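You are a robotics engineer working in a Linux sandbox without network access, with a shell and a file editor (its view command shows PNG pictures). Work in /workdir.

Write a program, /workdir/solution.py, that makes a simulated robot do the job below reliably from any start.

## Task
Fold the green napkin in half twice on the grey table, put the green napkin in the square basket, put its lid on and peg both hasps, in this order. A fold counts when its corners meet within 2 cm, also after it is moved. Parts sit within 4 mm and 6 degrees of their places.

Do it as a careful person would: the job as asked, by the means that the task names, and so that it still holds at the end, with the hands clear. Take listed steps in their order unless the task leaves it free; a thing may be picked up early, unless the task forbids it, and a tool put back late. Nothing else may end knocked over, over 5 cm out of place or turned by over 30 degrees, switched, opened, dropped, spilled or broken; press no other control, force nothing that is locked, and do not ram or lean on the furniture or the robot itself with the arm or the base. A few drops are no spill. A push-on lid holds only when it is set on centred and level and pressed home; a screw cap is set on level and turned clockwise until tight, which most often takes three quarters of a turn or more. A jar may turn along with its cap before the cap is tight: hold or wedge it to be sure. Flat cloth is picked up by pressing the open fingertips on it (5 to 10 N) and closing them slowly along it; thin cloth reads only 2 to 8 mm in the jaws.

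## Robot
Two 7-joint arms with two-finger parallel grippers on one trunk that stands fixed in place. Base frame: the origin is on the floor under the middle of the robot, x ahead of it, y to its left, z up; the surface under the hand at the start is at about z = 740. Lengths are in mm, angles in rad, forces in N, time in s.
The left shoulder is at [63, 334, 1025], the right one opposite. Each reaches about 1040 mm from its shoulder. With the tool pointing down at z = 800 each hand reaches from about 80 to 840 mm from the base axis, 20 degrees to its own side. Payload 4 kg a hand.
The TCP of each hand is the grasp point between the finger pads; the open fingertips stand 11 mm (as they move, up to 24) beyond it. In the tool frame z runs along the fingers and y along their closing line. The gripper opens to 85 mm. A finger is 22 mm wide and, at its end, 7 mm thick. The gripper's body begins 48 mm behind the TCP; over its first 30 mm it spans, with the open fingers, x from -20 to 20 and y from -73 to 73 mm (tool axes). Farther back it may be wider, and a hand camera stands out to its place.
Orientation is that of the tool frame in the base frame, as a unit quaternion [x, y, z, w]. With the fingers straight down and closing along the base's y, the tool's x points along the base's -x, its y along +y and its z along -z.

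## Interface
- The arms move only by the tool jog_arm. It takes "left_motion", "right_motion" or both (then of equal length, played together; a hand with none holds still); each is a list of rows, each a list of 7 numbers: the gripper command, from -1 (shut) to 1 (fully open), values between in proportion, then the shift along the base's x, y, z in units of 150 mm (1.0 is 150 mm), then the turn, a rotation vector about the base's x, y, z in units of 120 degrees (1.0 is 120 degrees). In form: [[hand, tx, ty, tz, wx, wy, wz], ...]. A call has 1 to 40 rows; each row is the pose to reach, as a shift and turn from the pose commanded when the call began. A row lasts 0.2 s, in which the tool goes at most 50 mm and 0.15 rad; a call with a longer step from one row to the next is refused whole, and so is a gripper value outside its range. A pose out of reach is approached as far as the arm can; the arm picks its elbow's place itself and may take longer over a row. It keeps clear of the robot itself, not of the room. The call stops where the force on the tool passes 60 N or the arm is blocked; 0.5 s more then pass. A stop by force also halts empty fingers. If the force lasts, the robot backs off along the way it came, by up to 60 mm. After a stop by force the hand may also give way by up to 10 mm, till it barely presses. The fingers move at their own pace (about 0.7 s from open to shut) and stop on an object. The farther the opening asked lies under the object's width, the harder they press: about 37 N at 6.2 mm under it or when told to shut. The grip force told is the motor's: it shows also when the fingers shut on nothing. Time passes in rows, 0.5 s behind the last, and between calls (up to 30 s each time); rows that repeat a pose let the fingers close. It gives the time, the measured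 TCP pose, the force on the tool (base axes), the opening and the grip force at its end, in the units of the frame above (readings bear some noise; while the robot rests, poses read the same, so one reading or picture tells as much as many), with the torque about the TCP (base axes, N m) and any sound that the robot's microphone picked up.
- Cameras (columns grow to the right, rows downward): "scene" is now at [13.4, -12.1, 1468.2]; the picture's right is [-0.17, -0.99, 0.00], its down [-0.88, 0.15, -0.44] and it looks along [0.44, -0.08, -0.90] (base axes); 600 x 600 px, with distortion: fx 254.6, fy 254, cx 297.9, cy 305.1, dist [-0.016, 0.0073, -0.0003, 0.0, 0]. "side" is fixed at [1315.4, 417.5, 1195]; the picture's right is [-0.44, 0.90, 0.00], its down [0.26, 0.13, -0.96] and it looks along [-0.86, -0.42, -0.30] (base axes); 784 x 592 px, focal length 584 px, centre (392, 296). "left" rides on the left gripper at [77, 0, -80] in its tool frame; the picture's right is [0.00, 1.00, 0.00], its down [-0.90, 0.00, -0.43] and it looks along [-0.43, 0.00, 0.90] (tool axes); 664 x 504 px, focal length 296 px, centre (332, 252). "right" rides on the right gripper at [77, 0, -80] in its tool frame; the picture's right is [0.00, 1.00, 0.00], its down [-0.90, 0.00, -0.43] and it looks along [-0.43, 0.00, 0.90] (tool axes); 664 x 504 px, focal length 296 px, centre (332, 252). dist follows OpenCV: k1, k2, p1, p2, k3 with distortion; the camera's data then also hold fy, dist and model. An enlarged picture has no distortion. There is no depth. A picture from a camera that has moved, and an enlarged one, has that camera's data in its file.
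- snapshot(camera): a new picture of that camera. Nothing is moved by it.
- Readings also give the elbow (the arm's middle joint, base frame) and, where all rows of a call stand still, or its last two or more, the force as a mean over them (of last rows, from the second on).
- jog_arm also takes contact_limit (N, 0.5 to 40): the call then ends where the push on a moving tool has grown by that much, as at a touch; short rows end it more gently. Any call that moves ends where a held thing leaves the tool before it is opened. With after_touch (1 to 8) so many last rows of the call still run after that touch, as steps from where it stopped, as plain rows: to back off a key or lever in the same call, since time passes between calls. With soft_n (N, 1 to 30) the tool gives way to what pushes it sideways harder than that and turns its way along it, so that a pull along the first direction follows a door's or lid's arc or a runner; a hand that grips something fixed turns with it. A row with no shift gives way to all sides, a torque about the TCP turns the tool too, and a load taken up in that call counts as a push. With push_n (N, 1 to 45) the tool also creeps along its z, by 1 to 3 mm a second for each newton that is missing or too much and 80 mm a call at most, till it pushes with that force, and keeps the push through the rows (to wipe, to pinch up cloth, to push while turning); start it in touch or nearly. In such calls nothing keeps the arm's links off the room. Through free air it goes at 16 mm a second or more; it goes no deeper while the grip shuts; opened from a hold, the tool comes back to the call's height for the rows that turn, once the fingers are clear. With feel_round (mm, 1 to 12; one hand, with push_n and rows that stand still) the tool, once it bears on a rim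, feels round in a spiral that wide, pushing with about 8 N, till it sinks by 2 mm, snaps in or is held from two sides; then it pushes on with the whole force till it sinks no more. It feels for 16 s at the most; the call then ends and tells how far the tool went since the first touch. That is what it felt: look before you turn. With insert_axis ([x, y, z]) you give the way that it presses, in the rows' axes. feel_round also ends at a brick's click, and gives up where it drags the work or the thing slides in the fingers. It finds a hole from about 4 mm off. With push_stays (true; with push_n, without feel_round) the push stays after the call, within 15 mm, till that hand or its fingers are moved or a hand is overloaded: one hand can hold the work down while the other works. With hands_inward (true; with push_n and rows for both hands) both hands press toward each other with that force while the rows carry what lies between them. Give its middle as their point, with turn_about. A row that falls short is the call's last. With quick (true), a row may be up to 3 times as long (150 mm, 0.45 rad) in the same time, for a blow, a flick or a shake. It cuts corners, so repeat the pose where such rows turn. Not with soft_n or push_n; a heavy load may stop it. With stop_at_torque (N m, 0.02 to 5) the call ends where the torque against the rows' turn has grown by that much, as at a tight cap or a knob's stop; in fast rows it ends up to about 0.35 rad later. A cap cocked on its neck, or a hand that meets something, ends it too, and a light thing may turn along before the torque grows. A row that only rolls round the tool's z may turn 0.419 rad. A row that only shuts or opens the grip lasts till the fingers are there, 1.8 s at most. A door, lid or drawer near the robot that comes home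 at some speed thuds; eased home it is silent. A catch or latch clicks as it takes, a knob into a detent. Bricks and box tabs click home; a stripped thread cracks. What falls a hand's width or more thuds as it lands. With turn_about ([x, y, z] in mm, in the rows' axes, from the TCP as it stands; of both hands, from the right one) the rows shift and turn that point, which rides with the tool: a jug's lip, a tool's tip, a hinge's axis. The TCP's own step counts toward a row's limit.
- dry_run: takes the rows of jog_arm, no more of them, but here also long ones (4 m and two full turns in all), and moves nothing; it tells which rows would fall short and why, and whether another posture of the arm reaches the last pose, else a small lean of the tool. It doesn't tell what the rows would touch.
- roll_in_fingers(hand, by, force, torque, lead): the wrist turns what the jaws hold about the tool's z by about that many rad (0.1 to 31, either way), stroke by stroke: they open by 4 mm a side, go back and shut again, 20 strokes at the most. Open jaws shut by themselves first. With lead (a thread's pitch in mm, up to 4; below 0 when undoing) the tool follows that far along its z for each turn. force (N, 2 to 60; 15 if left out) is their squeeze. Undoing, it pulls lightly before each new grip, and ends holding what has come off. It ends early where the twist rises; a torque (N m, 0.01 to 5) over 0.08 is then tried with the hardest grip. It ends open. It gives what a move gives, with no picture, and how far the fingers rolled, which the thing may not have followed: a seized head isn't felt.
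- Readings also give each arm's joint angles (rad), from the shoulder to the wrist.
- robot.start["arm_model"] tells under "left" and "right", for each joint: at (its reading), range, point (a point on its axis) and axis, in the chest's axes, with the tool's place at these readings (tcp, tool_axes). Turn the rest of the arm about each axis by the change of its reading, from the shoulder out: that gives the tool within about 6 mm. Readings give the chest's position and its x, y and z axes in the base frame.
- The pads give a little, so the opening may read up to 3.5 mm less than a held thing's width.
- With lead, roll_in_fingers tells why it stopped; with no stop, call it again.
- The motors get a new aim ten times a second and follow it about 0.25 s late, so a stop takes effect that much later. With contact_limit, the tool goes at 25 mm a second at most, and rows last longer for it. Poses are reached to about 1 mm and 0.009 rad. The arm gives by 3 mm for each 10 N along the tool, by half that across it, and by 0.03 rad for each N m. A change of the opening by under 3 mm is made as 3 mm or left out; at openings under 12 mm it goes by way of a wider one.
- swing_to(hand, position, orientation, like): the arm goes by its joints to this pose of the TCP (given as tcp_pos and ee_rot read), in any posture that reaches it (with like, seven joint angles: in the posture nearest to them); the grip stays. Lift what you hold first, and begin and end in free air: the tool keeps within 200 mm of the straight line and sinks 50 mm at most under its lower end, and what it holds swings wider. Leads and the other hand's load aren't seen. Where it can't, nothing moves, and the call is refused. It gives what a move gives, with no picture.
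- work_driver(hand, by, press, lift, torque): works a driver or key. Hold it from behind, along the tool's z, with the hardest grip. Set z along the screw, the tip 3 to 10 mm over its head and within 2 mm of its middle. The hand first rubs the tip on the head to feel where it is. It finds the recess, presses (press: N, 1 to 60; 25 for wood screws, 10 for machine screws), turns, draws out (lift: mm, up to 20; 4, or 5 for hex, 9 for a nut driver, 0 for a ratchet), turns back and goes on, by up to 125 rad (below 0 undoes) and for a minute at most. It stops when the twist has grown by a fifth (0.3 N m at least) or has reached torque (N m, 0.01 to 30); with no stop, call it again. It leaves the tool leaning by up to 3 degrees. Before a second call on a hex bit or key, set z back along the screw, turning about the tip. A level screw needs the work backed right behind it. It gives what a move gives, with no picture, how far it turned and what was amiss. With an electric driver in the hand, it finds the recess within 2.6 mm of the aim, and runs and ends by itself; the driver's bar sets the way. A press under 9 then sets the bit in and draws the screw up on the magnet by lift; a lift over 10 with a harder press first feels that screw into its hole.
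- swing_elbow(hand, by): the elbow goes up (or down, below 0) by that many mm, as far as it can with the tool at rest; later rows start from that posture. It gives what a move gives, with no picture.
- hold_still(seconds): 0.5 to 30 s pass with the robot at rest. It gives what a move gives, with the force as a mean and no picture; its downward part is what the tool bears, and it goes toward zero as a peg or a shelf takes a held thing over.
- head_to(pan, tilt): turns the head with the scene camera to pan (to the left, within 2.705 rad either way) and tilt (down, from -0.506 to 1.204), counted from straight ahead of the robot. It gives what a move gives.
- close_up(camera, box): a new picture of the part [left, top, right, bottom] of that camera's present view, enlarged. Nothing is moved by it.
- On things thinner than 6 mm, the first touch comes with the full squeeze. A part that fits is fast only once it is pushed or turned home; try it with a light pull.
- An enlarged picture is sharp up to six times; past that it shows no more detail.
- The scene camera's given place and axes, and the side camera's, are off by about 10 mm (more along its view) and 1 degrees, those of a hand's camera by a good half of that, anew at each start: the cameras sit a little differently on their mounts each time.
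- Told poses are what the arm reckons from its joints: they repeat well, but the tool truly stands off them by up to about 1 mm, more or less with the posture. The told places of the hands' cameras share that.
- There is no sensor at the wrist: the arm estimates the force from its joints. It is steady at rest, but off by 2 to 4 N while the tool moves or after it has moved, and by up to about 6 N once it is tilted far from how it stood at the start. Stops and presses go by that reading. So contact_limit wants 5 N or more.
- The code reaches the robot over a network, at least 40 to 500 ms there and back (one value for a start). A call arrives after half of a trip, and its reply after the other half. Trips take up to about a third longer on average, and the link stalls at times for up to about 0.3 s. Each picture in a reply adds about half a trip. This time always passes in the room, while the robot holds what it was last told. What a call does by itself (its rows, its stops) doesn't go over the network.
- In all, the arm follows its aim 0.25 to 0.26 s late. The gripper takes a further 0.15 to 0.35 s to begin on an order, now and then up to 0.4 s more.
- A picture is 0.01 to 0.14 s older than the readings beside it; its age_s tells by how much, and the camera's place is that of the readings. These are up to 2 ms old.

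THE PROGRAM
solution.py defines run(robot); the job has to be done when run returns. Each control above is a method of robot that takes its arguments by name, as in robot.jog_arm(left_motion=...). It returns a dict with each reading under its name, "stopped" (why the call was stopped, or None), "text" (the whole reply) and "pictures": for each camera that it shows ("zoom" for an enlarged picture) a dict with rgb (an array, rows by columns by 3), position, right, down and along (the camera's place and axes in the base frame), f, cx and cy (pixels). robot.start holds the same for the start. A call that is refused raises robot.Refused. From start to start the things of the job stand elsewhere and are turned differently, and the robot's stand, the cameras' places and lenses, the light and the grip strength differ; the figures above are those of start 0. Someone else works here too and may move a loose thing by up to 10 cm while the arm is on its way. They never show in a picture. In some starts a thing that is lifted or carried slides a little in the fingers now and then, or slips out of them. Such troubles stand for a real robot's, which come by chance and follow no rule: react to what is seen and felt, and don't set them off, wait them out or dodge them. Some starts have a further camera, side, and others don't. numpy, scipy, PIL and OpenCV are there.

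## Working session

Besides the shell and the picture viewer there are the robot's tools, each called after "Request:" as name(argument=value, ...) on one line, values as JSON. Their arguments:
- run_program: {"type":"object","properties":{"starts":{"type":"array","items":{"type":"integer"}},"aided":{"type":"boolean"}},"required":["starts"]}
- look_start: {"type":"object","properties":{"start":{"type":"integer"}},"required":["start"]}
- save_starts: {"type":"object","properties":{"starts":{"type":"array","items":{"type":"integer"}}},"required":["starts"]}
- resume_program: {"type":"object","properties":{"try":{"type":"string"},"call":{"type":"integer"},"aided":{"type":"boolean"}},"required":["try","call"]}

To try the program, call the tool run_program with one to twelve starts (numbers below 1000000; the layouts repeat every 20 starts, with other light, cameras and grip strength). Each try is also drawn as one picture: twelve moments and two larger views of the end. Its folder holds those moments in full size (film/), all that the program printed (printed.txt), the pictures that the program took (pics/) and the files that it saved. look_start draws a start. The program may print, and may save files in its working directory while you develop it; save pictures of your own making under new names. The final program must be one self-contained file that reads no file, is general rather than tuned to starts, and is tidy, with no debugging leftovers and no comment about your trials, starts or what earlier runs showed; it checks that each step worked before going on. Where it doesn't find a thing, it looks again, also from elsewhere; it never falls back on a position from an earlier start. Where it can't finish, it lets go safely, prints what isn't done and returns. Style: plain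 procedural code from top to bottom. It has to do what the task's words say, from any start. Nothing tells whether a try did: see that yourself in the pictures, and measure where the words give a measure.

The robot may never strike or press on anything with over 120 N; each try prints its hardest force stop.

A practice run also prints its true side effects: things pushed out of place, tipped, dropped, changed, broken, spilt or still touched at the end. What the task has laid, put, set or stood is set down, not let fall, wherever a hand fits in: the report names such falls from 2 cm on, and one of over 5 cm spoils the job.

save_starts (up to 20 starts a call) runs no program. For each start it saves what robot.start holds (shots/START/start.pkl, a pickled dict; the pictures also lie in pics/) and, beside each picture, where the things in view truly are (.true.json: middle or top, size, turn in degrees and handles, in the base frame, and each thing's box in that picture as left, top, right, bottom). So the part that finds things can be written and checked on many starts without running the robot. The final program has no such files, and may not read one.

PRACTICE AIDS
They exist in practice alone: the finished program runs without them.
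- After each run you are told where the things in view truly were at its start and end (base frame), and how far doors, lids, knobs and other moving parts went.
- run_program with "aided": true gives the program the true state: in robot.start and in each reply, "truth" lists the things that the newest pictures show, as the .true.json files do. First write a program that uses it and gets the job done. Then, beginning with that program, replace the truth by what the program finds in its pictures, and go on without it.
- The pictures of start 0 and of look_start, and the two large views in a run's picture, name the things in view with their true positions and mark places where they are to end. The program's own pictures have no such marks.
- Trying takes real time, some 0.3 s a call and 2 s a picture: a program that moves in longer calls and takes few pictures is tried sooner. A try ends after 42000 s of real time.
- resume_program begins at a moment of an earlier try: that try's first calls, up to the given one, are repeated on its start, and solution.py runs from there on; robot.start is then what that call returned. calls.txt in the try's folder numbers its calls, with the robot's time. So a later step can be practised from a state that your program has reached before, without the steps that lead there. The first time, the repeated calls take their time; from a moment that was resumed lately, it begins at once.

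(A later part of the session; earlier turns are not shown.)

View /workdir/v/a.jpg

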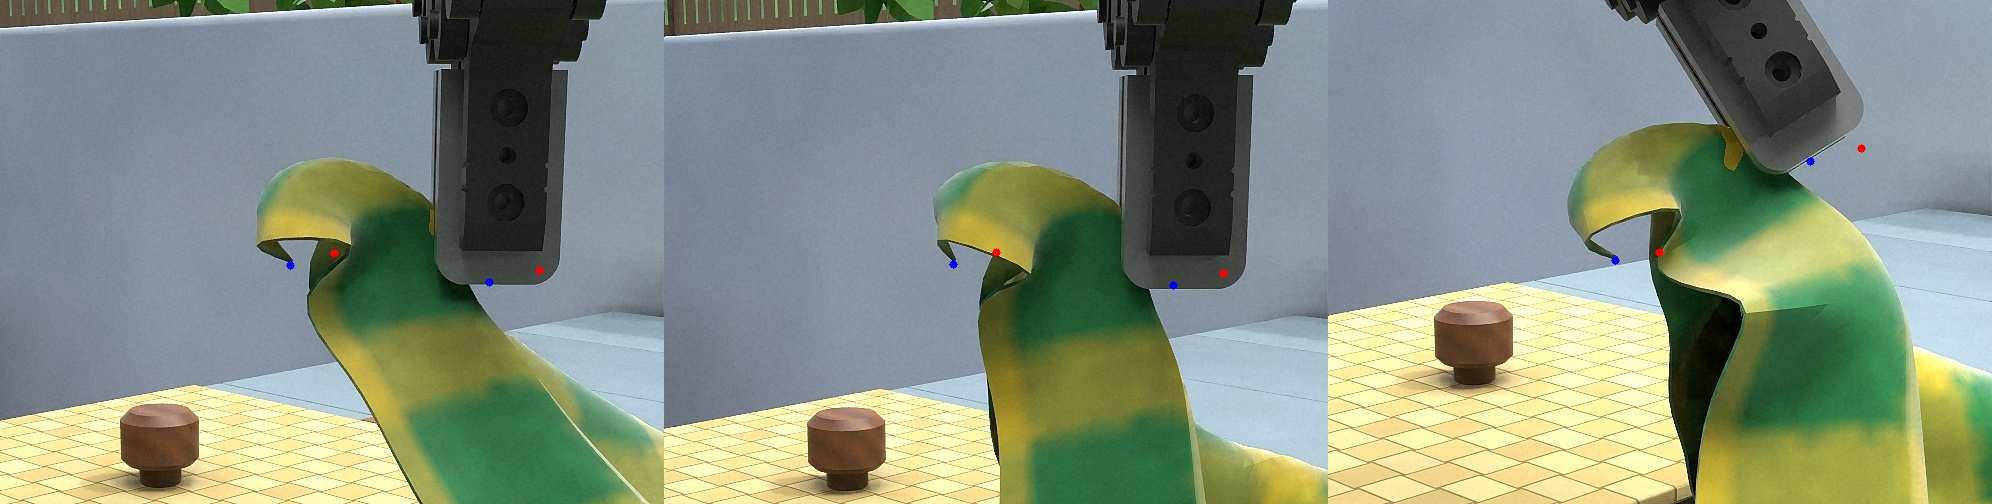

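```bash
cd /workdir; wc -l prog/*; cat prog/a_base.py
```

```text
  318 prog/a_base.py
  122 prog/b_see.py
  135 prog/c_things.py
  266 prog/d_cloth.py
   36 prog/dbg.py
  226 prog/e_fold.py
  148 prog/f_shut.py
   43 prog/v_a.py
   15 prog/x_1.py
   29 prog/x_lib.py
 1338 total
"""Folds the green napkin twice, puts it in the square basket, puts the lid on and pegs both hasps.

Lengths are in mm in the base frame. The hand cameras do all the finding.
"""
import re

import cv2
import numpy as np
from scipy.ndimage import map_coordinates
from scipy.optimize import least_squares
from scipy.spatial.transform import Rotation

HANDS = ("left", "right")
SIDE = {"left": 1, "right": -1}
SHOULDER = {"left": np.array([60.0, 335.0, 1025.0]), "right": np.array([60.0, -335.0, 1025.0])}
UP = np.array([0.0, 0.0, 1.0])
TIP = 24.3            # from the TCP to the shut fingertips
WRIST = 309.5         # from the TCP back to the wrist's middle
TABLE_Z = 740.0
LID_Z = 752.0         # top of the lid on the table
RIM_Z = 800.0         # top of the basket
SHUT_Z = 804.0        # top of the lid on the basket
BASKET = 236.0        # side of the basket and of its lid
HASP = 135.0          # from their middle to a hasp's hole
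NAPKIN = 352.0
CHECK = 47.5          # period of the napkin's pattern
CHECK_SHIFT = 14.75   # from the middle of a green check to the napkin's middle, either way
OUTER_LAYER = np.array([11.0, -12.0])  # how far the second fold leaves the outer layer's corner from the inner ones
CORNERS = np.array([[1, 1], [1, -1], [-1, -1], [-1, 1]])  # far left, far right, near right, near left

now = {}
grip = {"left": 85.0, "right": 85.0}
camera = {hand: dict(error=np.zeros(6), white=None) for hand in HANDS}
scene = {}
dice = np.random.default_rng(1)


class Failed(Exception):
    """A step that can't be finished."""


# ---------------------------------------------------------------- geometry

def at(xy, z):
    return np.array([xy[0], xy[1], z], float)


def unit(angle):
    return np.array([np.cos(angle), np.sin(angle)])


def axes_of(yaw):
    """Rows: the way along yaw and the way to its left."""
    return np.array([unit(yaw), unit(yaw + np.pi / 2)])


def heading(v):
    return np.arctan2(v[1], v[0])


def length(v):
    return np.linalg.norm(v, axis=-1)


def nearest(value, to, period):
    return to + (value - to + period / 2) % period - period / 2


def rectangle(centre, yaw, long, wide):
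    return centre + CORNERS * (long / 2, wide / 2) @ axes_of(yaw)


def outlines(thing):
    """The square of the basket or the lid, and the strip that takes in its hasps."""
    return [rectangle(*thing, BASKET, BASKET), rectangle(*thing, 2 * HASP + 34, 44)]


def inside(polygon, point):
    """How far the point lies inside the polygon; below 0 outside."""
    return cv2.pointPolygonTest(polygon.astype(np.float32), tuple(map(float, point)), True)


def area(polygon):
    return cv2.contourArea(polygon.astype(np.float32))


# ---------------------------------------------------------------- moving

def note(reply):
    now.update({key: value for key, value in reply.items() if key != "pictures"})
    return reply


def where(hand):
    return np.array(now[hand + "_tcp_pos"], float)


def facing(hand):
    return Rotation.from_quat(now[hand + "_ee_rot"])


def gap(hand):
    return now[hand + "_gripper_width"]


def tip_of(hand):
    return where(hand) + TIP * facing(hand).apply(UP)


def yaw_of(hand):
    return heading(facing(hand).apply([1, 0, 0]))


def leaning(lean):
    return Rotation.from_rotvec([-lean[1], lean[0], 0])


def tool(yaw, lean=(0, 0)):
    """Fingers down, the camera toward yaw, the wrist leaning by lean (rad along x and y)."""
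    return leaning(lean) * Rotation.from_euler("xz", [np.pi, yaw])


def bearing(hand, xy):
    return heading(xy[:2] - SHOULDER[hand][:2])


def reaches(hand, pos, rot):
    return 272 < length(pos - WRIST * rot.apply(UP) - SHOULDER[hand]) < 718


def pose(hand, tip, rot):
    """The pose with the shut fingertips at tip, leaning from rot only as far as the arm's reach needs."""
    wrist = tip - (TIP + WRIST) * rot.apply(UP) - SHOULDER[hand]
    away = unit(heading(wrist)) * (1 if length(wrist) < 500 else -1)
    for extra in np.arange(0, 1.2, 0.03):
        leant = leaning(extra * away) * rot
        if reaches(hand, tip - TIP * leant.apply(UP), leant):
            break
    return tip - TIP * leant.apply(UP), leant


def play(robot, tracks, cloth=False, **options):
    """Sends rows of (position, orientation, opening) for one hand or both, in as many calls as they need.

    Cloth that sags in the jaws reads like a thing that has left them, so with cloth that stop is passed over.
    """
    while True:
        for_first = [max(length(t[0][0] - where(h)) / 49, (t[0][1] * facing(h).inv()).magnitude() / 0.145) for h, t in tracks.items()]
        shares = np.linspace(0, 1, int(max(for_first)) + 2)[1:-1]
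        for hand, track in tracks.items():
            pos, rot, width = track[0]
            turn = (rot * facing(hand).inv()).as_rotvec()
            track[:0] = [(where(hand) + s * (pos - where(hand)), Rotation.from_rotvec(s * turn) * facing(hand), width) for s in shares]
        turned = np.max([[(rot * facing(h).inv()).magnitude() for _, rot, _ in t[:40]] for h, t in tracks.items()], axis=0)
        count = np.argmax(np.r_[turned > 2.8, True])
        motions = {hand + "_motion": [[float(np.clip(width / 42.5 - 1, -1, 1)), *((pos - where(hand)) / 150).tolist(),
                                       *((rot * facing(hand).inv()).as_rotvec() / np.radians(120)).tolist()]
                                      for pos, rot, width in track[:count]] for hand, track in tracks.items()}
        stopped = note(robot.jog_arm(**motions, **options))["stopped"]
        grip.update({hand: track[count - 1][2] for hand, track in tracks.items()})
        if stopped: log('stopped', stopped[:120])  #D
        if stopped and not (cloth and "left the tool" in stopped):
            return stopped
        if stopped:
            count = int(re.search(r"row (\d+)", stopped)[1])
        tracks = {hand: track[count:] for hand, track in tracks.items()}
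        if not any(tracks.values()):
            return None


def move(robot, speed=230.0, **goals):
    """Goes through each hand's list of (position, orientation, opening); None or nothing keeps a value.

    The hands turn the way round that their wrists allow. Gives the reason of a stop, else None.
    """
    options = {key: goals.pop(key) for key in list(goals) if key not in HANDS}
    state = {hand: (where(hand), facing(hand), grip[hand]) for hand in goals}
    tracks = {hand: [] for hand in goals}
    for leg in zip(*goals.values()):
        ends, turns, rows = {}, {}, 1
        for hand, goal in zip(goals, leg):
            ends[hand] = tuple(old if new is None else new for old, new in zip(state[hand], (*goal, None, None)))
            easy = tool(bearing(hand, (state[hand][0] + ends[hand][0]) / 2))
            turns[hand] = easy, (state[hand][1] * easy.inv()).as_rotvec(), (ends[hand][1] * easy.inv()).as_rotvec()
            rows = max(rows, length(ends[hand][0] - state[hand][0]) / (0.2 * speed), length(turns[hand][2] - turns[hand][1]) / 0.135)
        for hand, (easy, a, b) in turns.items():
            for s in np.linspace(0, 1, int(np.ceil(rows)) + 1)[1:]:
                tracks[hand].append((state[hand][0] + s * (ends[hand][0] - state[hand][0]), Rotation.from_rotvec(a + s * (b - a)) * easy, ends[hand][2]))
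        state = ends
    stopped = play(robot, tracks, **options)
    short(state, stopped, options)  #D
    return stopped


def stand_ready(robot, hand):
    """Swings the arm up over the table with its elbow high, unless it stands so. In that posture the arms have most room."""
    joints = now[hand + "_joint angles"]
    if joints[1] > 0.05 and abs(joints[2]) < 0.7 and abs(joints[4]) < 0.7:
        return
    log('SWING', hand, J(joints, 1))  #D
    pos, rot = np.array([530.0, SIDE[hand] * 310, 1060]), tool(0)
    if where(hand)[2] < 920:
        move(robot, **{hand: [pose(hand, at(tip_of(hand), 920), facing(hand))]})
    try:
        note(robot.swing_to(hand=hand, position=pos.tolist(), orientation=rot.as_quat().tolist(), like=[0, 0.4, 0, 1.4, 0, 1.3, 0]))
    except robot.Refused:
        log('REFUSED')  #D
        move(robot, **{hand: [(pos, rot)]})


def step_aside(robot, hand):
    move(robot, **{hand: [(at(where(hand), max(where(hand)[2], 930)),), (at((480, scene["lane"] + SIDE[hand] * 380), 1030), tool(0))]})


# ---------------------------------------------------------------- seeing

def corrected(pic, error):
    """The picture with its camera shifted (mm) and turned (rad) in its own axes."""
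    axes = np.array([pic["right"], pic["down"], pic["along"]]).T
    right, down, along = (axes @ Rotation.from_rotvec(error[3:]).as_matrix()).T
    return dict(pic, position=pic["position"] + axes @ error[:3], right=right, down=down, along=along)


def white_in(pic):
    """The colour that the grey table has in this picture."""
    rgb = pic["rgb"][:290].reshape(-1, 3) + 3.0
    ratios = rgb / rgb[:, 1:2]
    return np.median(ratios[(rgb[:, 1] > 70) & (np.abs(ratios - (0.93, 1, 1.05)) < 0.2).all(1)], axis=0)


def photo(robot, hand):
    pic = note(robot.snapshot(camera=hand))["pictures"][hand]
    keep(pic, hand)  #D
    if camera[hand]["white"] is None:
        camera[hand]["white"] = white_in(pic)
    return dict(corrected(pic, camera[hand]["error"]), white=camera[hand]["white"])


def look_down(robot, hand, xy, z, yaw=0.0):
    """A picture from straight above xy, which the open fingers leave free."""
    move(robot, **{hand: [pose(hand, at(xy - 55 * unit(yaw), z - TIP), tool(yaw, -0.2 * unit(yaw))) + (85,)]})
    return photo(robot, hand)


def project(pic, points):
    d = points - pic["position"]
    depth = np.maximum(d @ pic["along"], 1)
    return np.stack([pic["cx"] + pic["f"] * (d @ pic["right"]) / depth, pic["cy"] + pic["f"] * (d @ pic["down"]) / depth], -1)


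def on_plane(pic, uv, z):
    rays = np.outer(uv[:, 0] - pic["cx"], pic["right"]) + np.outer(uv[:, 1] - pic["cy"], pic["down"]) + pic["f"] * np.asarray(pic["along"])
    return (pic["position"] + rays * ((z - pic["position"][2]) / rays[:, 2])[:, None])[:, :2]


def top_view(pic, centre, half, z, step=1.0, yaw=0.0):
    """The picture laid on the level z round centre: rows along yaw, columns to its left."""
    steps = np.arange(-half, half + step / 2, step)
    xy = centre + np.stack(np.meshgrid(steps, steps, indexing="ij"), -1) @ axes_of(yaw)
    uv = project(pic, np.dstack([xy, np.full(xy.shape[:2], z)])).astype(np.float32) - 0.5
    return cv2.remap(pic["rgb"], uv[..., 0], uv[..., 1], cv2.INTER_LINEAR)


def tints(pic, *view):
    """Red and blue against green in a top view; both are 1 for the table and for whatever is too dark to tell."""
    rgb = (cv2.GaussianBlur(top_view(pic, *view).astype(np.float32), (0, 0), 1) + 3) / pic["white"]
    lit = rgb.max(2) > 28
    return np.where(lit, rgb[..., 0] / rgb[..., 1], 1), np.where(lit, rgb[..., 2] / rgb[..., 1], 1)


def disc(radius):
    return cv2.getStructuringElement(cv2.MORPH_ELLIPSE, (2 * radius + 1, 2 * radius + 1))


def opened(mask, radius):
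    return cv2.morphologyEx(mask.astype(np.uint8), cv2.MORPH_OPEN, disc(radius))


def paint(shape, polygons):
    mask = np.zeros(shape, np.uint8)
    for polygon in polygons:
        cv2.fillConvexPoly(mask, cv2.convexHull(np.round(polygon[:, ::-1]).astype(np.int32)), 1)
    return mask


def patches(mask, centre, step=1.0):
    """The outlines in the mask of a top view, the largest first."""
    contours = cv2.findContours(mask.astype(np.uint8), cv2.RETR_EXTERNAL, cv2.CHAIN_APPROX_NONE)[0]
    return sorted((centre + (c[:, 0, ::-1] - (len(mask) - 1) / 2) * step for c in contours), key=area, reverse=True)


def mount_error(pics, centre, z):
    """The shift and turn of a hand camera with which its pictures of a flat patterned thing agree best."""
    sift = cv2.SIFT_create(1500, contrastThreshold=0.01)
    found = []
    for pic in pics:
        keys, looks = sift.detectAndCompute(cv2.cvtColor(top_view(pic, centre, 200, z, 0.8), cv2.COLOR_RGB2GRAY), None)
        xy = (np.array([key.pt[::-1] for key in keys]) - 0.25) * 0.8 - 200 + centre
        uv = project(pic, np.c_[xy, np.full(len(xy), z)])
        seen = (uv > 8).all(1) & (uv < (656, 295)).all(1)
        found.append((uv[seen], xy[seen], looks[seen]))
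    pairs = []
    for i, j in zip(*np.tril_indices(len(pics), -1)):
        best = cv2.BFMatcher().knnMatch(found[i][2], found[j][2], k=2)
        a, b = np.array([(p.queryIdx, p.trainIdx) for p, q in best if p.distance < 0.75 * q.distance], int).reshape(-1, 2).T
        near = length(found[i][1][a] - found[j][1][b]) < 45
        pairs.append((i, j, found[i][0][a[near]], found[j][0][b[near]]))

    def misses(error):
        cams = [corrected(pic, error) for pic in pics]
        return np.concatenate([(on_plane(cams[i], a, z) - on_plane(cams[j], b, z)).ravel() for i, j, a, b in pairs])

    error = np.zeros(6)
    for scale in (6, 2, 0.5):
        error = least_squares(misses, error, loss="cauchy", f_scale=scale, x_scale=[1, 1, 1, 0.003, 0.003, 0.003]).x
    agree = length(misses(error).reshape(-1, 2)) < 1.5
    log('CAL', error.round(3).tolist(), agree.sum(), len(agree))  #D
    return error if agree.sum() > 60 and agree.mean() > 0.5 else None
```

```bash
cd /workdir; cat prog/d_cloth.py
```

```text
# ---------------------------------------------------------------- handling cloth

def two_hands(left, right):
    """A hold: the middle of two fingertip places, their span and their line from right to left. The cameras face outward."""
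    return dict(hands=HANDS, middle=(left + right) / 2, span=length(left - right), line=nearest(heading(left - right), np.pi / 2, 2 * np.pi), turned=["right"])


def one_hand(hand, spot, yaw):
    return dict(hands=(hand,), middle=spot, span=0, line=yaw, turned=[])


def poses_of(hold, z, lean=(0, 0), width=None, **changes):
    """Each hand's pose in a hold, with its fingertips at the height z."""
    hold = {**hold, **changes}
    poses = {}
    for hand in hold["hands"]:
        out = SIDE[hand] * unit(hold["line"]) * (hold["span"] > 0)
        rot = tool(hold["line"] + np.pi * (hand in hold["turned"]), lean + 0.03 * out)
        poses[hand] = pose(hand, at(hold["middle"] + hold["span"] / 2 * out, z), rot) + (width,)
    return poses


def carry(robot, steps, **options):
    return move(robot, cloth=True, **{hand: [poses[hand] for poses in steps] for hand in steps[0]}, **options)


def bring(robot, hold, z, middle, line, top, lean=(0, 0)):
    """Lifts the held cloth from z to top while it turns and goes to its new place."""
    carry(robot, [poses_of(hold, z + (top - z) * rise, s * np.array(lean), middle=hold["middle"] + s * (middle - hold["middle"]),
                           line=hold["line"] + s * (line - hold["line"])) for s, rise in ((0.25, 0.4), (0.5, 0.75), (0.75, 1), (1, 1))])
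    hold.update(middle=middle, line=line)


def stroke(robot, hold, rows, **options):
    """Both hands alike: rows of a shift from where they stand and an opening."""
    return play(robot, {h: [(where(h) + shift, facing(h), width) for shift, width in rows] for h in hold["hands"]}, cloth=True, **options)


def shortening(width):
    """How much the fingertips draw back at this opening."""
    return 57.15 - np.sqrt(57.15 ** 2 - (width / 2 - 5) ** 2)


def holds_cloth(hold):
    return min(map(gap, hold["hands"])) > 1.3


def let_go(robot, hold):
    """Lowers whatever is held to the table, opens and rises."""
    move(robot, cloth=True, **{h: [pose(h, at(tip_of(h), TABLE_Z + 22), tool(yaw_of(h))), (None, None, 50), (None,), pose(h, at(tip_of(h), 860), tool(yaw_of(h)))]
                               for h in hold["hands"]})


def pinch(robot, hold, width, level=TABLE_Z):
    """Presses the open fingertips on the cloth, gathers a ridge between them and takes hold of it."""
    steps = [poses_of(hold, z, width=width) for z in (level + 90, level + 4 - shortening(width))]
    if carry(robot, steps) or any(length(where(hand) - goal[0]) > 25 for hand, goal in steps[1].items()):
        stroke(robot, hold, [(40 * UP, width), (80 * UP, width)])
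        return False
    stroke(robot, hold, [(0 * UP, w) for w in np.r_[[width] * 4, np.linspace(width, 14, int((width - 14) / 6) + 1)]], push_n=9)
    stroke(robot, hold, [(8 * UP, 17)])
    stroke(robot, hold, [(0 * UP, 0)])
    if max(map(gap, hold["hands"])) > 9:
        note(robot.hold_still(seconds=1))
    rep('PINCH')  #D
    if not holds_cloth(hold):
        let_go(robot, hold)
        return False
    return True


def set_free(robot, hand):
    """Opens a little and draws the fingers back along themselves, so that the cloth stays as it lies."""
    back = -45 * facing(hand).apply(UP)
    move(robot, speed=120, **{hand: [(None, None, 22), (None,), (where(hand) + back,), pose(hand, tip_of(hand) + back + 50 * UP, tool(yaw_of(hand)))]})


# ---------------------------------------------------------------- spreading the napkin

def survey(robot, aside=0.0):
    """The napkin's outline as both hands see it from above the lane, and their pictures."""
    for shift in [(0, aside)] * 3 + [(150, 0), (0, -200), (0, 200), (-120, 0)]:
        centre = np.array([480, scene["lane"]]) + shift
        for hand in HANDS:
            stand_ready(robot, hand)
        move(robot, **{h: [pose(h, at(centre + (0, SIDE[h] * 130), 1026), tool(SIDE[h] * np.pi / 2)) + (50,)] for h in HANDS})
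        views = {hand: photo(robot, hand) for hand in HANDS}
        cloth, other = np.zeros((2, 661, 661), bool)
        for hand, half in (("left", np.s_[:, 330:]), ("right", np.s_[:, :330])):
            red, blue = tints(views[hand], centre, 330, LID_Z)
            other[half] = (opened(is_tan(red, blue), 14) | opened(is_red(red, blue), 6))[half]
            cloth[half] = cloth_in(views[hand], centre, 330, TABLE_Z + 1)[half]
        if any(np.abs(patch[:, 1] - scene["lane"]).min() < 185 and patch[:, 0].max() > scene["near"] for patch in patches(other, centre)):
            log('INTRUDER')  #D
            clear_lane(robot)
            continue
        rims = patches(opened(cloth, 1), centre)
        if rims and area(rims[0]) > 0.1 * NAPKIN ** 2:
            return rims[0], views
    raise Failed("the napkin is not in sight")


def sides_of(rim, liking):
    """Pairs of the outline's tips with the way out across them, the likeliest edge of the napkin first."""
    tips = cv2.approxPolyDP(cv2.convexHull(rim.astype(np.float32)), 8, True)[:, 0]
    sides = []
    for i, j in zip(*np.triu_indices(len(tips), 1)):
        a, b = sorted((tips[i], tips[j]), key=lambda tip: -tip[1])
        way = unit(heading(a - b) + np.pi / 2)
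        way *= np.sign(way @ (a - rim.mean(0)))
        bulge = ((rim - a) @ way).max()
        dent = -min(0, *(inside(rim, point) for point in np.linspace(a, b, 12)))
        crooked = [np.mean([abs(inside(rim, tip - s * way)) for s in (25, 50, 75, 100, 125)]) for tip in (a, b)]
        score = min(length(a - b), NAPKIN - 14) - 1.2 * bulge - 0.6 * dent - 1.5 * np.minimum(crooked, 25).sum() + dice.normal(0, 6)
        score = a @ unit(0.95) + b @ unit(-0.95) if liking is None else score + liking(way)
        if 150 < length(a - b) < NAPKIN + 31:
            sides.append((score, a, b, way, max(crooked) + bulge < 14))
    return [side[1:] for side in sorted(sides, key=lambda side: -side[0])]


def pinch_spots(rim, line, footprint):
    """For each hand the places that it reaches with both fingers on the cloth and clear of the basket and the lid."""
    origin, axes = rim.mean(0), axes_of(line)
    cloth = cv2.fillPoly(np.zeros((601, 601), np.uint8), [np.round((rim - origin) @ axes.T + 300)[:, ::-1].astype(np.int32)], 1)
    blocked = paint(cloth.shape, [(polygon - origin) @ axes.T + 300 for polygon in outlines(scene["lid"]) + outlines(scene["basket"])])
    fits = cv2.erode(cloth, np.ones(footprint, np.uint8)) > cv2.dilate(blocked, np.ones((75, 135), np.uint8))
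    spots = origin + (np.argwhere(fits) - 300) @ axes
    return {h: spots[(spots[:, 0] > scene["near"] + 32) & (np.abs(length(spots - SHOULDER[h][:2]) - 488) < 224)] for h in HANDS}


def edge_hold(rim, liking):
    """A hold on the two ends of an edge, and whether that edge will face ahead (1) or back (-1)."""
    for a, b, way, clean in sides_of(rim, liking):
        spots = pinch_spots(rim, heading(a - b), (27, 75) if clean else (17, 65))
        if not all(map(len, spots.values())):
            continue
        for tips in sorted([(a, b), (b, a)], key=lambda tips: (tips[1] - tips[0]) @ (0.6 * np.sign(way[1]), 1)):
            found = np.array([spots[hand][length(spots[hand] - tip).argmin()] for hand, tip in zip(HANDS, tips)])
            hold = two_hands(*found)
            inward = {h for h, spot in zip(HANDS, found) if np.pi / 2 + SIDE[h] * (hold["line"] - np.pi / 2 - bearing(h, spot)) > 2.7}
            hold["turned"] = inward ^ {"right"}
            if length(found - tips).max() < 105 and hold["span"] > (190 if inward else 130) and np.sin(hold["line"]) > -0.35:
                return hold, np.sign(way @ unit(hold["line"] - np.pi / 2))
    return None


def tip_hold(rim, way, footprint=(17, 65)):
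    """A hold for one hand on the cloth's farthest part along way, and whether that faces ahead or back."""
    spots = pinch_spots(rim, np.pi / 2, footprint)
    for hand in HANDS[::1 if rim.mean(0)[1] + 100 * way[1] > 0 else -1]:
        if len(spots[hand]):
            hold = one_hand(hand, spots[hand][np.argmax(spots[hand] @ way)], np.pi / 2)
            return dict(hold, turned=["right"]), np.sign(way[0])
    return None


def away_from_fold(rim):
    """The way in from the outline's longest side, which in a doubled napkin is likely its fold."""
    tips = cv2.approxPolyDP(cv2.convexHull(rim.astype(np.float32)), 15, True)[:, 0]
    i = length(tips - np.roll(tips, 1, 0)).argmax()
    way = unit(heading(tips[i] - tips[i - 1]) + np.pi / 2)
    return way * np.sign(way @ (rim.mean(0) - tips[i]))


def draw_out(robot, hold, ahead, z):
    """Hangs the held napkin up, pulls its edge taut and draws it out flat along the lane."""
    lane, near = scene["lane"], scene["near"]
    start, end = (235, 635) if ahead > 0 else (max(near + 495, 780), max(near + 95, 355))
    if ahead > 0 and not hold["span"]:
        start, end = start + 90, end + 90
    hold["span"] *= 0.98
    carry(robot, [poses_of(hold, z)])
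    bring(robot, hold, z, np.array([start, lane]), np.pi / 2, 1090)
    if hold["span"]:
        carry(robot, [poses_of(hold, 1090, span=345)], contact_limit=5)
        hold["span"] = length(tip_of("left") - tip_of("right")) - 5
    path = ((start + ahead * 45, 1055), (start + ahead * 125, 1010), (end, 770), (end, 760), (end - ahead * 18, 745))
    carry(robot, [poses_of(hold, z, middle=np.array([x, lane])) for x, z in path], speed=200)
    rep('laid')  #D
    rows = [(0, 0)] * 3 + [(w / 2, w) for w in (14, 23, 32, 41, 50)] + [(40, 50), (55, 50), (70, 50)]
    stroke(robot, hold, [(np.array([ahead * x, 0, 0]), w) for x, w in rows], push_n=6)
    stroke(robot, hold, [(25 * UP, 50), (60 * UP, 50)])


def spread(robot, hold, ahead):
    log('HOLD', hold['hands'], J(hold['middle']), 'span %.0f line %.2f' % (hold['span'], hold['line']), hold['turned'], ahead)  #D
    for idle in set(HANDS) - set(hold["hands"]):
        step_aside(robot, idle)
    if not pinch(robot, hold, 50):
        return False
    draw_out(robot, hold, ahead, 800)
    return True


def turn_out(robot, corner, way):
    """Lifts a ridge along the diagonal behind a corner that is tucked under, which lets it spring open."""
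    hand = "left" if corner[1] > scene["lane"] else "right"
    back, width, lift = V['fix'][V['fixes'] % len(V['fix'])]; V['fixes'] += 1; log('FIX', back, width, lift)  #D
    hold = one_hand(hand, corner + back * unit(way), nearest(way, bearing(hand, corner), np.pi))
    if pinch(robot, hold, width):
        carry(robot, [poses_of(hold, TABLE_Z + lift, middle=hold["middle"] + 25 * unit(way))])
        see(robot, 'fix', hand)  #D
        let_go(robot, hold)
    move(robot, **{hand: [pose(hand, at((480, scene["lane"] + SIDE[hand] * 130), 950), tool(yaw_of(hand)))]})


def four_sided(rim):
    """The corners of the outline if it is about the square of the whole napkin, else None."""
    corners = corners_of(rim)
    sides = length(corners - np.roll(corners, 1, 0)) - NAPKIN
    stray = max(abs(inside(rim, point)) for i in range(4) for point in np.linspace(corners[i - 1], corners[i], 21)[3:-3])
    log('SHAPE area %.2f' % (area(rim) / NAPKIN ** 2), J(sides), 'stray %.0f' % stray, truth('napkin'))  #D
    return corners if np.abs(sides).max() < 24 and stray < 10 else None


def read_pattern(views, corners):
    """By the checks: where the napkin's corners and the middles of its edges belong, and how its pattern lies."""
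    spots = np.r_[CORNERS, (CORNERS + np.roll(CORNERS, -1, 0)) / 2]
    guesses = np.r_[corners, (corners + np.roll(corners, -1, 0)) / 2]
    readings = []
    for pattern in CORNERS * CHECK_SHIFT:
        places = np.array([on_pattern(views["left" if spot[1] > 0 else "right"], guess, lie_of(corners), spot * NAPKIN / 2, pattern, TABLE_Z + 2)[0]
                           for guess, spot in zip(guesses, spots)])
        readings.append((np.abs(places - guesses).sum(), places[:4], places[4:], pattern))
    return min(readings, key=lambda reading: reading[0])[1:]


def toward(way, bonus):
    return lambda out: bonus * (out @ way > 0.8)


def flatten(robot, liking):
    """Spreads the napkin till it lies flat with its corners out. Gives its corners, its edges' middles and its pattern."""
    shares, turned, smooth = [], False, True
    for _ in range(30):
        if now['t'] > V['limit']: raise Failed('time')  #D
        rim, views = survey(robot)
        outline = four_sided(rim)
        if outline is not None:
            corners, middles, pattern = read_pattern(views, outline)
            missing = np.array([-inside(rim, point) for point in np.r_[corners, middles]])
            sides = length(corners - np.roll(corners, 1, 0))
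            skew = length(corners[0] - corners[2]) - length(corners[1] - corners[3])
            log('FLAT missing', J(missing), 'sides', J(sides), 'skew %.0f' % skew, J(corners), J(pattern))  #D
            if np.abs(missing[4:]).max() < 8 and missing[:4].max() > 9:
                i = missing[:4].argmax()
                turn_out(robot, corners[i], heading(corners[i - 2] - corners[i]))
                liking, smooth = toward(-CORNERS[i] * (1, 0), 200), False
                continue
            if smooth and np.abs(missing).max() < 9:
                if skew < -3 and not turned:
                    liking, turned = toward((0, 1 if scene["lane"] < 0 else -1), 200), True
                elif sides.min() > NAPKIN - 15 and np.abs(corners[:, 1] - scene["lane"]).max() < 212:
                    return corners, middles, pattern
        shares.append(area(rim) / NAPKIN ** 2)
        plan = None
        if len(shares) >= 3 and max(shares[-3:]) < 0.58 and min(shares[-2:]) > 0.37:
            plan, shares = tip_hold(rim, away_from_fold(rim), (71, 111)), []
        plan = plan or edge_hold(rim, liking) or tip_hold(rim, unit(dice.uniform(-np.pi, np.pi)))
        if plan and spread(robot, *plan):
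            liking, smooth = toward((plan[1], 0), -70), True
        elif plan and (liking or len(shares) > 1):
            liking = toward(plan[1] * unit(plan[0]["line"] - np.pi / 2), -100)
    raise Failed("the napkin would not lie flat")
```

```bash
cd /workdir; cat prog/e_fold.py
```

```text
# ---------------------------------------------------------------- folding the napkin and stowing it

def in_basket(u, v):
    """The place u ahead of the basket's middle and v to its left, along its walls."""
    centre, yaw = scene["basket"]
    return centre + (u, v) @ axes_of(nearest(yaw, 0, np.pi / 2))


def fold_across(robot, middles):
    """Lifts the napkin by the middles of its side edges and lays it down doubled, the fold nearest. Gives the hold."""
    across = unit(heading(middles[3] - middles[1]))
    hold = two_hands(middles[3] - 19 * across, middles[1] + 19 * across)
    if not pinch(robot, hold, 52):
        return None
    see(robot, '1shut')  #D
    end, run = np.array([np.clip(in_basket(45, 300)[0] - 30, 440, 520), scene["lane"]]), V['run']
    carry(robot, [poses_of(hold, 770), poses_of(hold, 840)])
    bring(robot, hold, 840, end + (run, 0), np.pi / 2, 930, (-V['lean0'], 0))
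    hold["span"] += 2
    see(robot, '1hang')  #D
    path = ((run - 5, 914, V['lean0']), (180, 890, max(V['lean0'], 0.1)), (85, 825, 0.35), (0, 753, V['lean1']))
    carry(robot, [poses_of(hold, z, (-lean, 0), middle=end + (x, 0)) for x, z, lean in path], speed=200)
    hold["middle"] = end
    if not holds_cloth(hold):
        let_go(robot, hold)
        return None
    return hold


def roll(robot, pivot, radius, angles):
    """The right hand carries its end of the fold round the fold's middle: from the right, low over the cloth, to the left."""
    poses = []
    for angle in angles:
        ray = np.array([np.sin(angle) * np.cos(V['tilt']), -np.cos(angle), np.sin(angle) * np.sin(V['tilt'])])
        down = np.array([np.tan(V['lean1']), 0, -1])
        down -= (down @ ray) * ray
        down /= length(down)
        poses.append(pose("right", at(pivot, 786) + radius * ray + 33 * down, Rotation.from_matrix(np.c_[ray, np.cross(down, ray), down])))
    move(robot, cloth=True, speed=200, right=poses)


def fold_twice(robot, corners, middles, pattern, slack):
    """Makes both folds. Gives how many were made, and whether the layers lie near enough to be evened up."""
    set_order(corners)  #D
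    hold = fold_across(robot, middles)
    if hold is None:
        return 0, False
    pivot, radius = hold["middle"] - (20, 0), hold["span"] / 2
    expected = hold["middle"] + (159, (corners[0] - middles[[1, 3]].mean(0)) @ unit(heading(middles[3] - middles[1])))
    set_free(robot, "left")
    move(robot, left=[pose("left", at(pivot + (130, 330), 940), tool(0, (0, 0.45))) + (85,)])
    pic = photo(robot, "left")
    under, contrast = on_pattern(pic, expected, 0, CORNERS[0] * NAPKIN / 2, pattern, TABLE_Z + 4)
    rims = patches(opened(cloth_in(pic, expected, 120, TABLE_Z + 3), 1), expected)
    beyond = rims[0].max(0) - under if rims else np.full(2, np.inf)
    log('FOLD1 under', J(under), 'off', J(under - expected), 'beyond', J(beyond), 'contrast %.2f' % contrast, truth('napkin'))  #D
    if contrast < 0.06 or length(under - expected) > 14 + slack or not -5 < beyond.min() <= beyond.max() < 17 + slack:
        set_free(robot, "right")
        return 1, False
    angle, top = np.pi - 0.1, under + OUTER_LAYER
    roll(robot, pivot, radius, np.linspace(0, angle, 25)[1:])
    for look in range(4):
        top, contrast = on_pattern(photo(robot, "left"), top, angle, CORNERS[2] * NAPKIN / 2, pattern, TABLE_Z + 7)
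        short_by = (top - under - OUTER_LAYER) @ (0.5, -0.5)
        log('ROLL angle %.3f top-under' % (angle - np.pi), J(top - under), 'contrast %.2f' % contrast, meet())  #D
        if contrast < 0.06 or abs(short_by) < 2.5 or look == 3:
            break
        angle += short_by / (NAPKIN / 2)
        top = top + (-short_by, short_by)
        roll(robot, pivot, radius, [angle])
    set_free(robot, "right")
    move(robot, right=[pose("right", at(tip_of("right") - (0, 70, 0), 900), facing("right"))])
    return 2, contrast > 0.06 and length(top - under - OUTER_LAYER) < 12 + slack


def top_layer(pic, rim, ahead, pattern, z):
    """The packet's lie, its top layer's corner and how far the rest stands out beyond that; None if it is no packet."""
    outline = corners_of(rim, ahead)
    lie = lie_of(outline)
    top, contrast = on_pattern(pic, outline[0] - 8 * unit(lie + np.pi / 4), lie + np.pi, CORNERS[2] * NAPKIN / 2, pattern, z)
    share, near = area(rim) / (NAPKIN / 2) ** 2, rim[length(rim - top) < 50]
    log('PACKET share %.2f contrast %.2f' % (share, contrast), 'top', J(top), 'lie %.2f' % lie, 'tip %.0f' % inside(rim, top), 'beyond', J(((near - top) @ axes_of(lie).T).max(0)) if len(near) else None, meet(lie))  #D
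    if 0.8 < share < 1.25 and contrast > 0.06 and len(near):
        return lie, top, ((near - top) @ axes_of(lie).T).max(0)
    return None


def nudge(robot, hand, spot, yaw, shift, level):
    """Presses the fingertips lightly on the top layer and slides it."""
    hold = one_hand(hand, spot, nearest(yaw, bearing(hand, spot), np.pi))
    if not carry(robot, [poses_of(hold, z, width=12) for z in (RIM_Z + 30, level + 6)]):
        stroke(robot, hold, [(at(s * shift, 0), 12) for s in (0, 0, 0, 0.25, 0.5, 0.75, 1, 1)], push_n=V['nudge'])
    rep('NUDGE ' + J(shift), [hand])  #D
    stroke(robot, hold, [(z * UP, 12) for z in (15, 50, 95)])


def even_up(robot, in_the_basket, pattern, slack):
    """Slides the top layer till the lower ones just show beside its corner. Gives the outline, and whether the corners meet."""
    level, ahead = (TABLE_Z + 5, nearest(scene["basket"][1], 0, np.pi / 2)) if in_the_basket else (TABLE_Z, 0)
    for look in range(4):
        if in_the_basket:
            pic, rim = look_into_basket(robot)
        else:
            rim, views = survey(robot, 85)
            pic = views["left"]
        found = rim is not None and top_layer(pic, rim, ahead, pattern, level + 7)
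        if not found:
            return rim, False
        lie, top, beyond = found
        shift = np.where(beyond > 3, beyond - 6, -6)
        if length(shift) < 5 or length(shift) > 30 or look == 3:
            break
        spot = top - 45 * unit(lie + np.pi / 4)
        if in_the_basket:
            spot = in_basket(*np.clip(axes_of(ahead) @ (spot - scene["basket"][0]), -62, 62))
        nudge(robot, "right" if in_the_basket else "left", spot, lie + V['nyaw'], shift @ axes_of(lie), level)
    return rim, length(beyond) < 18 + slack and inside(rim, top) > -8 - slack


def scoop(robot, rim):
    """Takes all four layers at the packet's closed corner: one finger pins them while the other raises the corner against it."""
    outline = corners_of(rim)
    inward = unit(heading(outline[0] - outline[2]))
    pinned = outline[2] + (((rim - outline[2]) @ inward).min() + 45) * inward
    hold = one_hand("right", pinned, heading(inward) - np.pi / 2)

    def at_opening(width):
        return poses_of(hold, TABLE_Z - shortening(width), middle=pinned - width / 2 * inward)["right"][:2]

    first, rot = at_opening(57)
    if not move(robot, right=[(first + z * UP, rot, 57) for z in (80, 40, 4)]):
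        widths = np.r_[[57] * 4, np.linspace(57, 8, 13), 4, 0, 0, 0]
        rows = [(at_opening(max(width, 4))[0] - first + where("right"), rot, order) for width, order in zip(widths, np.r_[widths[1:], 0])]
        play(robot, {"right": rows}, cloth=True, push_n=8)
        if gap("right") > 9:
            note(robot.hold_still(seconds=1))
    rep('SCOOP')  #D
    hold["middle"] = tip_of("right")[:2]
    if 1.8 < gap("right") < 15:
        return hold
    let_go(robot, hold)
    return None


def haul(robot, hold):
    """Draws the packet by its closed corner over the basket's left wall. The hand turns so that the rest always trails it."""
    trail = 110
    first, last = unit(hold["line"] - np.pi / 2), in_basket(0, 0) - in_basket(0, 1)
    start, gate = hold["middle"] - trail * first, in_basket(45, 235 + trail)
    knots = np.array([start, start + first * length(gate - start) / 4, gate - last * length(gate - start) / 4, gate])
    steps = [poses_of(hold, 765)]
    for s in np.linspace(0, 1, 21)[1:]:
        tail = np.array([(1 - s) ** 3, 3 * s * (1 - s) ** 2, 3 * s * s * (1 - s), s ** 3]) @ knots
        way = heading(np.array([(1 - s) ** 2, 2 * s * (1 - s), s * s]) @ np.diff(knots, axis=0))
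        steps.append(poses_of(hold, 765 + 10 * s ** 4, middle=tail + trail * unit(way), line=way + np.pi / 2))
    see(robot, 'Tshut')  #D
    carry(robot, steps, speed=150)
    see(robot, 'Tgate')  #D
    steps = []
    for u, v, z in V['path']:
        way = heading(in_basket(u, v) - tail)
        tail = in_basket(u, v) - trail * unit(way)
        steps.append(poses_of(hold, z, middle=in_basket(u, v), line=way + np.pi / 2))
    carry(robot, steps, speed=150)
    rep('HAULED')  #D
    stroke(robot, hold, [(at(unit(way) * w / 2, 0), w) for w in (14, 20, 20, 20)] + [(at(unit(way) * 10, z), 20) for z in (25, 50, 80, 120)])


def look_into_basket(robot):
    """The picture and the outline of the cloth that lies in the basket or over its wall, or None for that."""
    pic = locate(robot, "right", "basket", RIM_Z, 2) or photo(robot, "right")
    centre = scene["basket"][0]
    rims = patches(opened(cloth_in(pic, centre, 200, TABLE_Z + 12), 2), centre)
    return pic, rims[0] if rims and area(rims[0]) > 0.05 * NAPKIN ** 2 else None


def fetch_out(robot, rim):
    """Takes the napkin out of the basket by its top layer and draws it out on the table."""
    for inset in (0, 15, 30):
        spots = np.array([in_basket(u, v) for u in range(-60, 61, 10) for v in range(-60, 61, 10)])
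        spot = max(spots, key=lambda spot: min(inside(rim, spot), 38 + inset) + 0.1 * (spot @ (1, 1)))
        hold = one_hand("right", spot, 0.0)
        if pinch(robot, hold, 50, TABLE_Z + 7):
            step_aside(robot, "left")
            carry(robot, [poses_of(hold, 900), poses_of(hold, 1120, middle=spot + (-40, 60))])
            hold["middle"] = spot + (-40, 60)
            draw_out(robot, hold, -1, 1120)
            return
    raise Failed("the napkin lies badly in the basket and could not be taken out")


def stow_napkin(robot):
    """Folds the napkin and puts it in the basket; begins again wherever its corners do not meet."""
    liking = None
    for attempt in range(V['attempts']):
        slack = min(attempt, 3) + V['slack']
        corners, middles, pattern = flatten(robot, liking)
        folds, met = fold_twice(robot, corners, middles, pattern, slack)
        liking = toward((1, 0), 200 if folds == 1 else 0)
        if folds < 2:
            continue
        locate_basket(robot)
        hold = None
        for _ in range(3):
            rim, met = even_up(robot, False, pattern, slack) if met else (survey(robot, 85)[0], False)
            if met:
                move(robot, left=[pose("left", at((540, scene["lane"] + 300), 1000), tool(0, (0, 0.5)))])
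                hold = scoop(robot, rim)
            if hold or not met:
                break
        if not hold:
            plan = tip_hold(rim, unit(np.pi / 4), (45, 85))
            if plan:
                spread(robot, *plan)
            continue
        haul(robot, hold)
        rim, met = even_up(robot, True, pattern, slack)
        if met and min(inside(outlines(scene["basket"])[0], point) for point in rim[::10]) > -3:
            return
        if now['t'] > V['limit'] or attempt == V['attempts'] - 1: return  #D
        if rim is not None:
            fetch_out(robot, rim)
        clear_lane(robot)
    raise Failed("the napkin's corners would not stay together")
```

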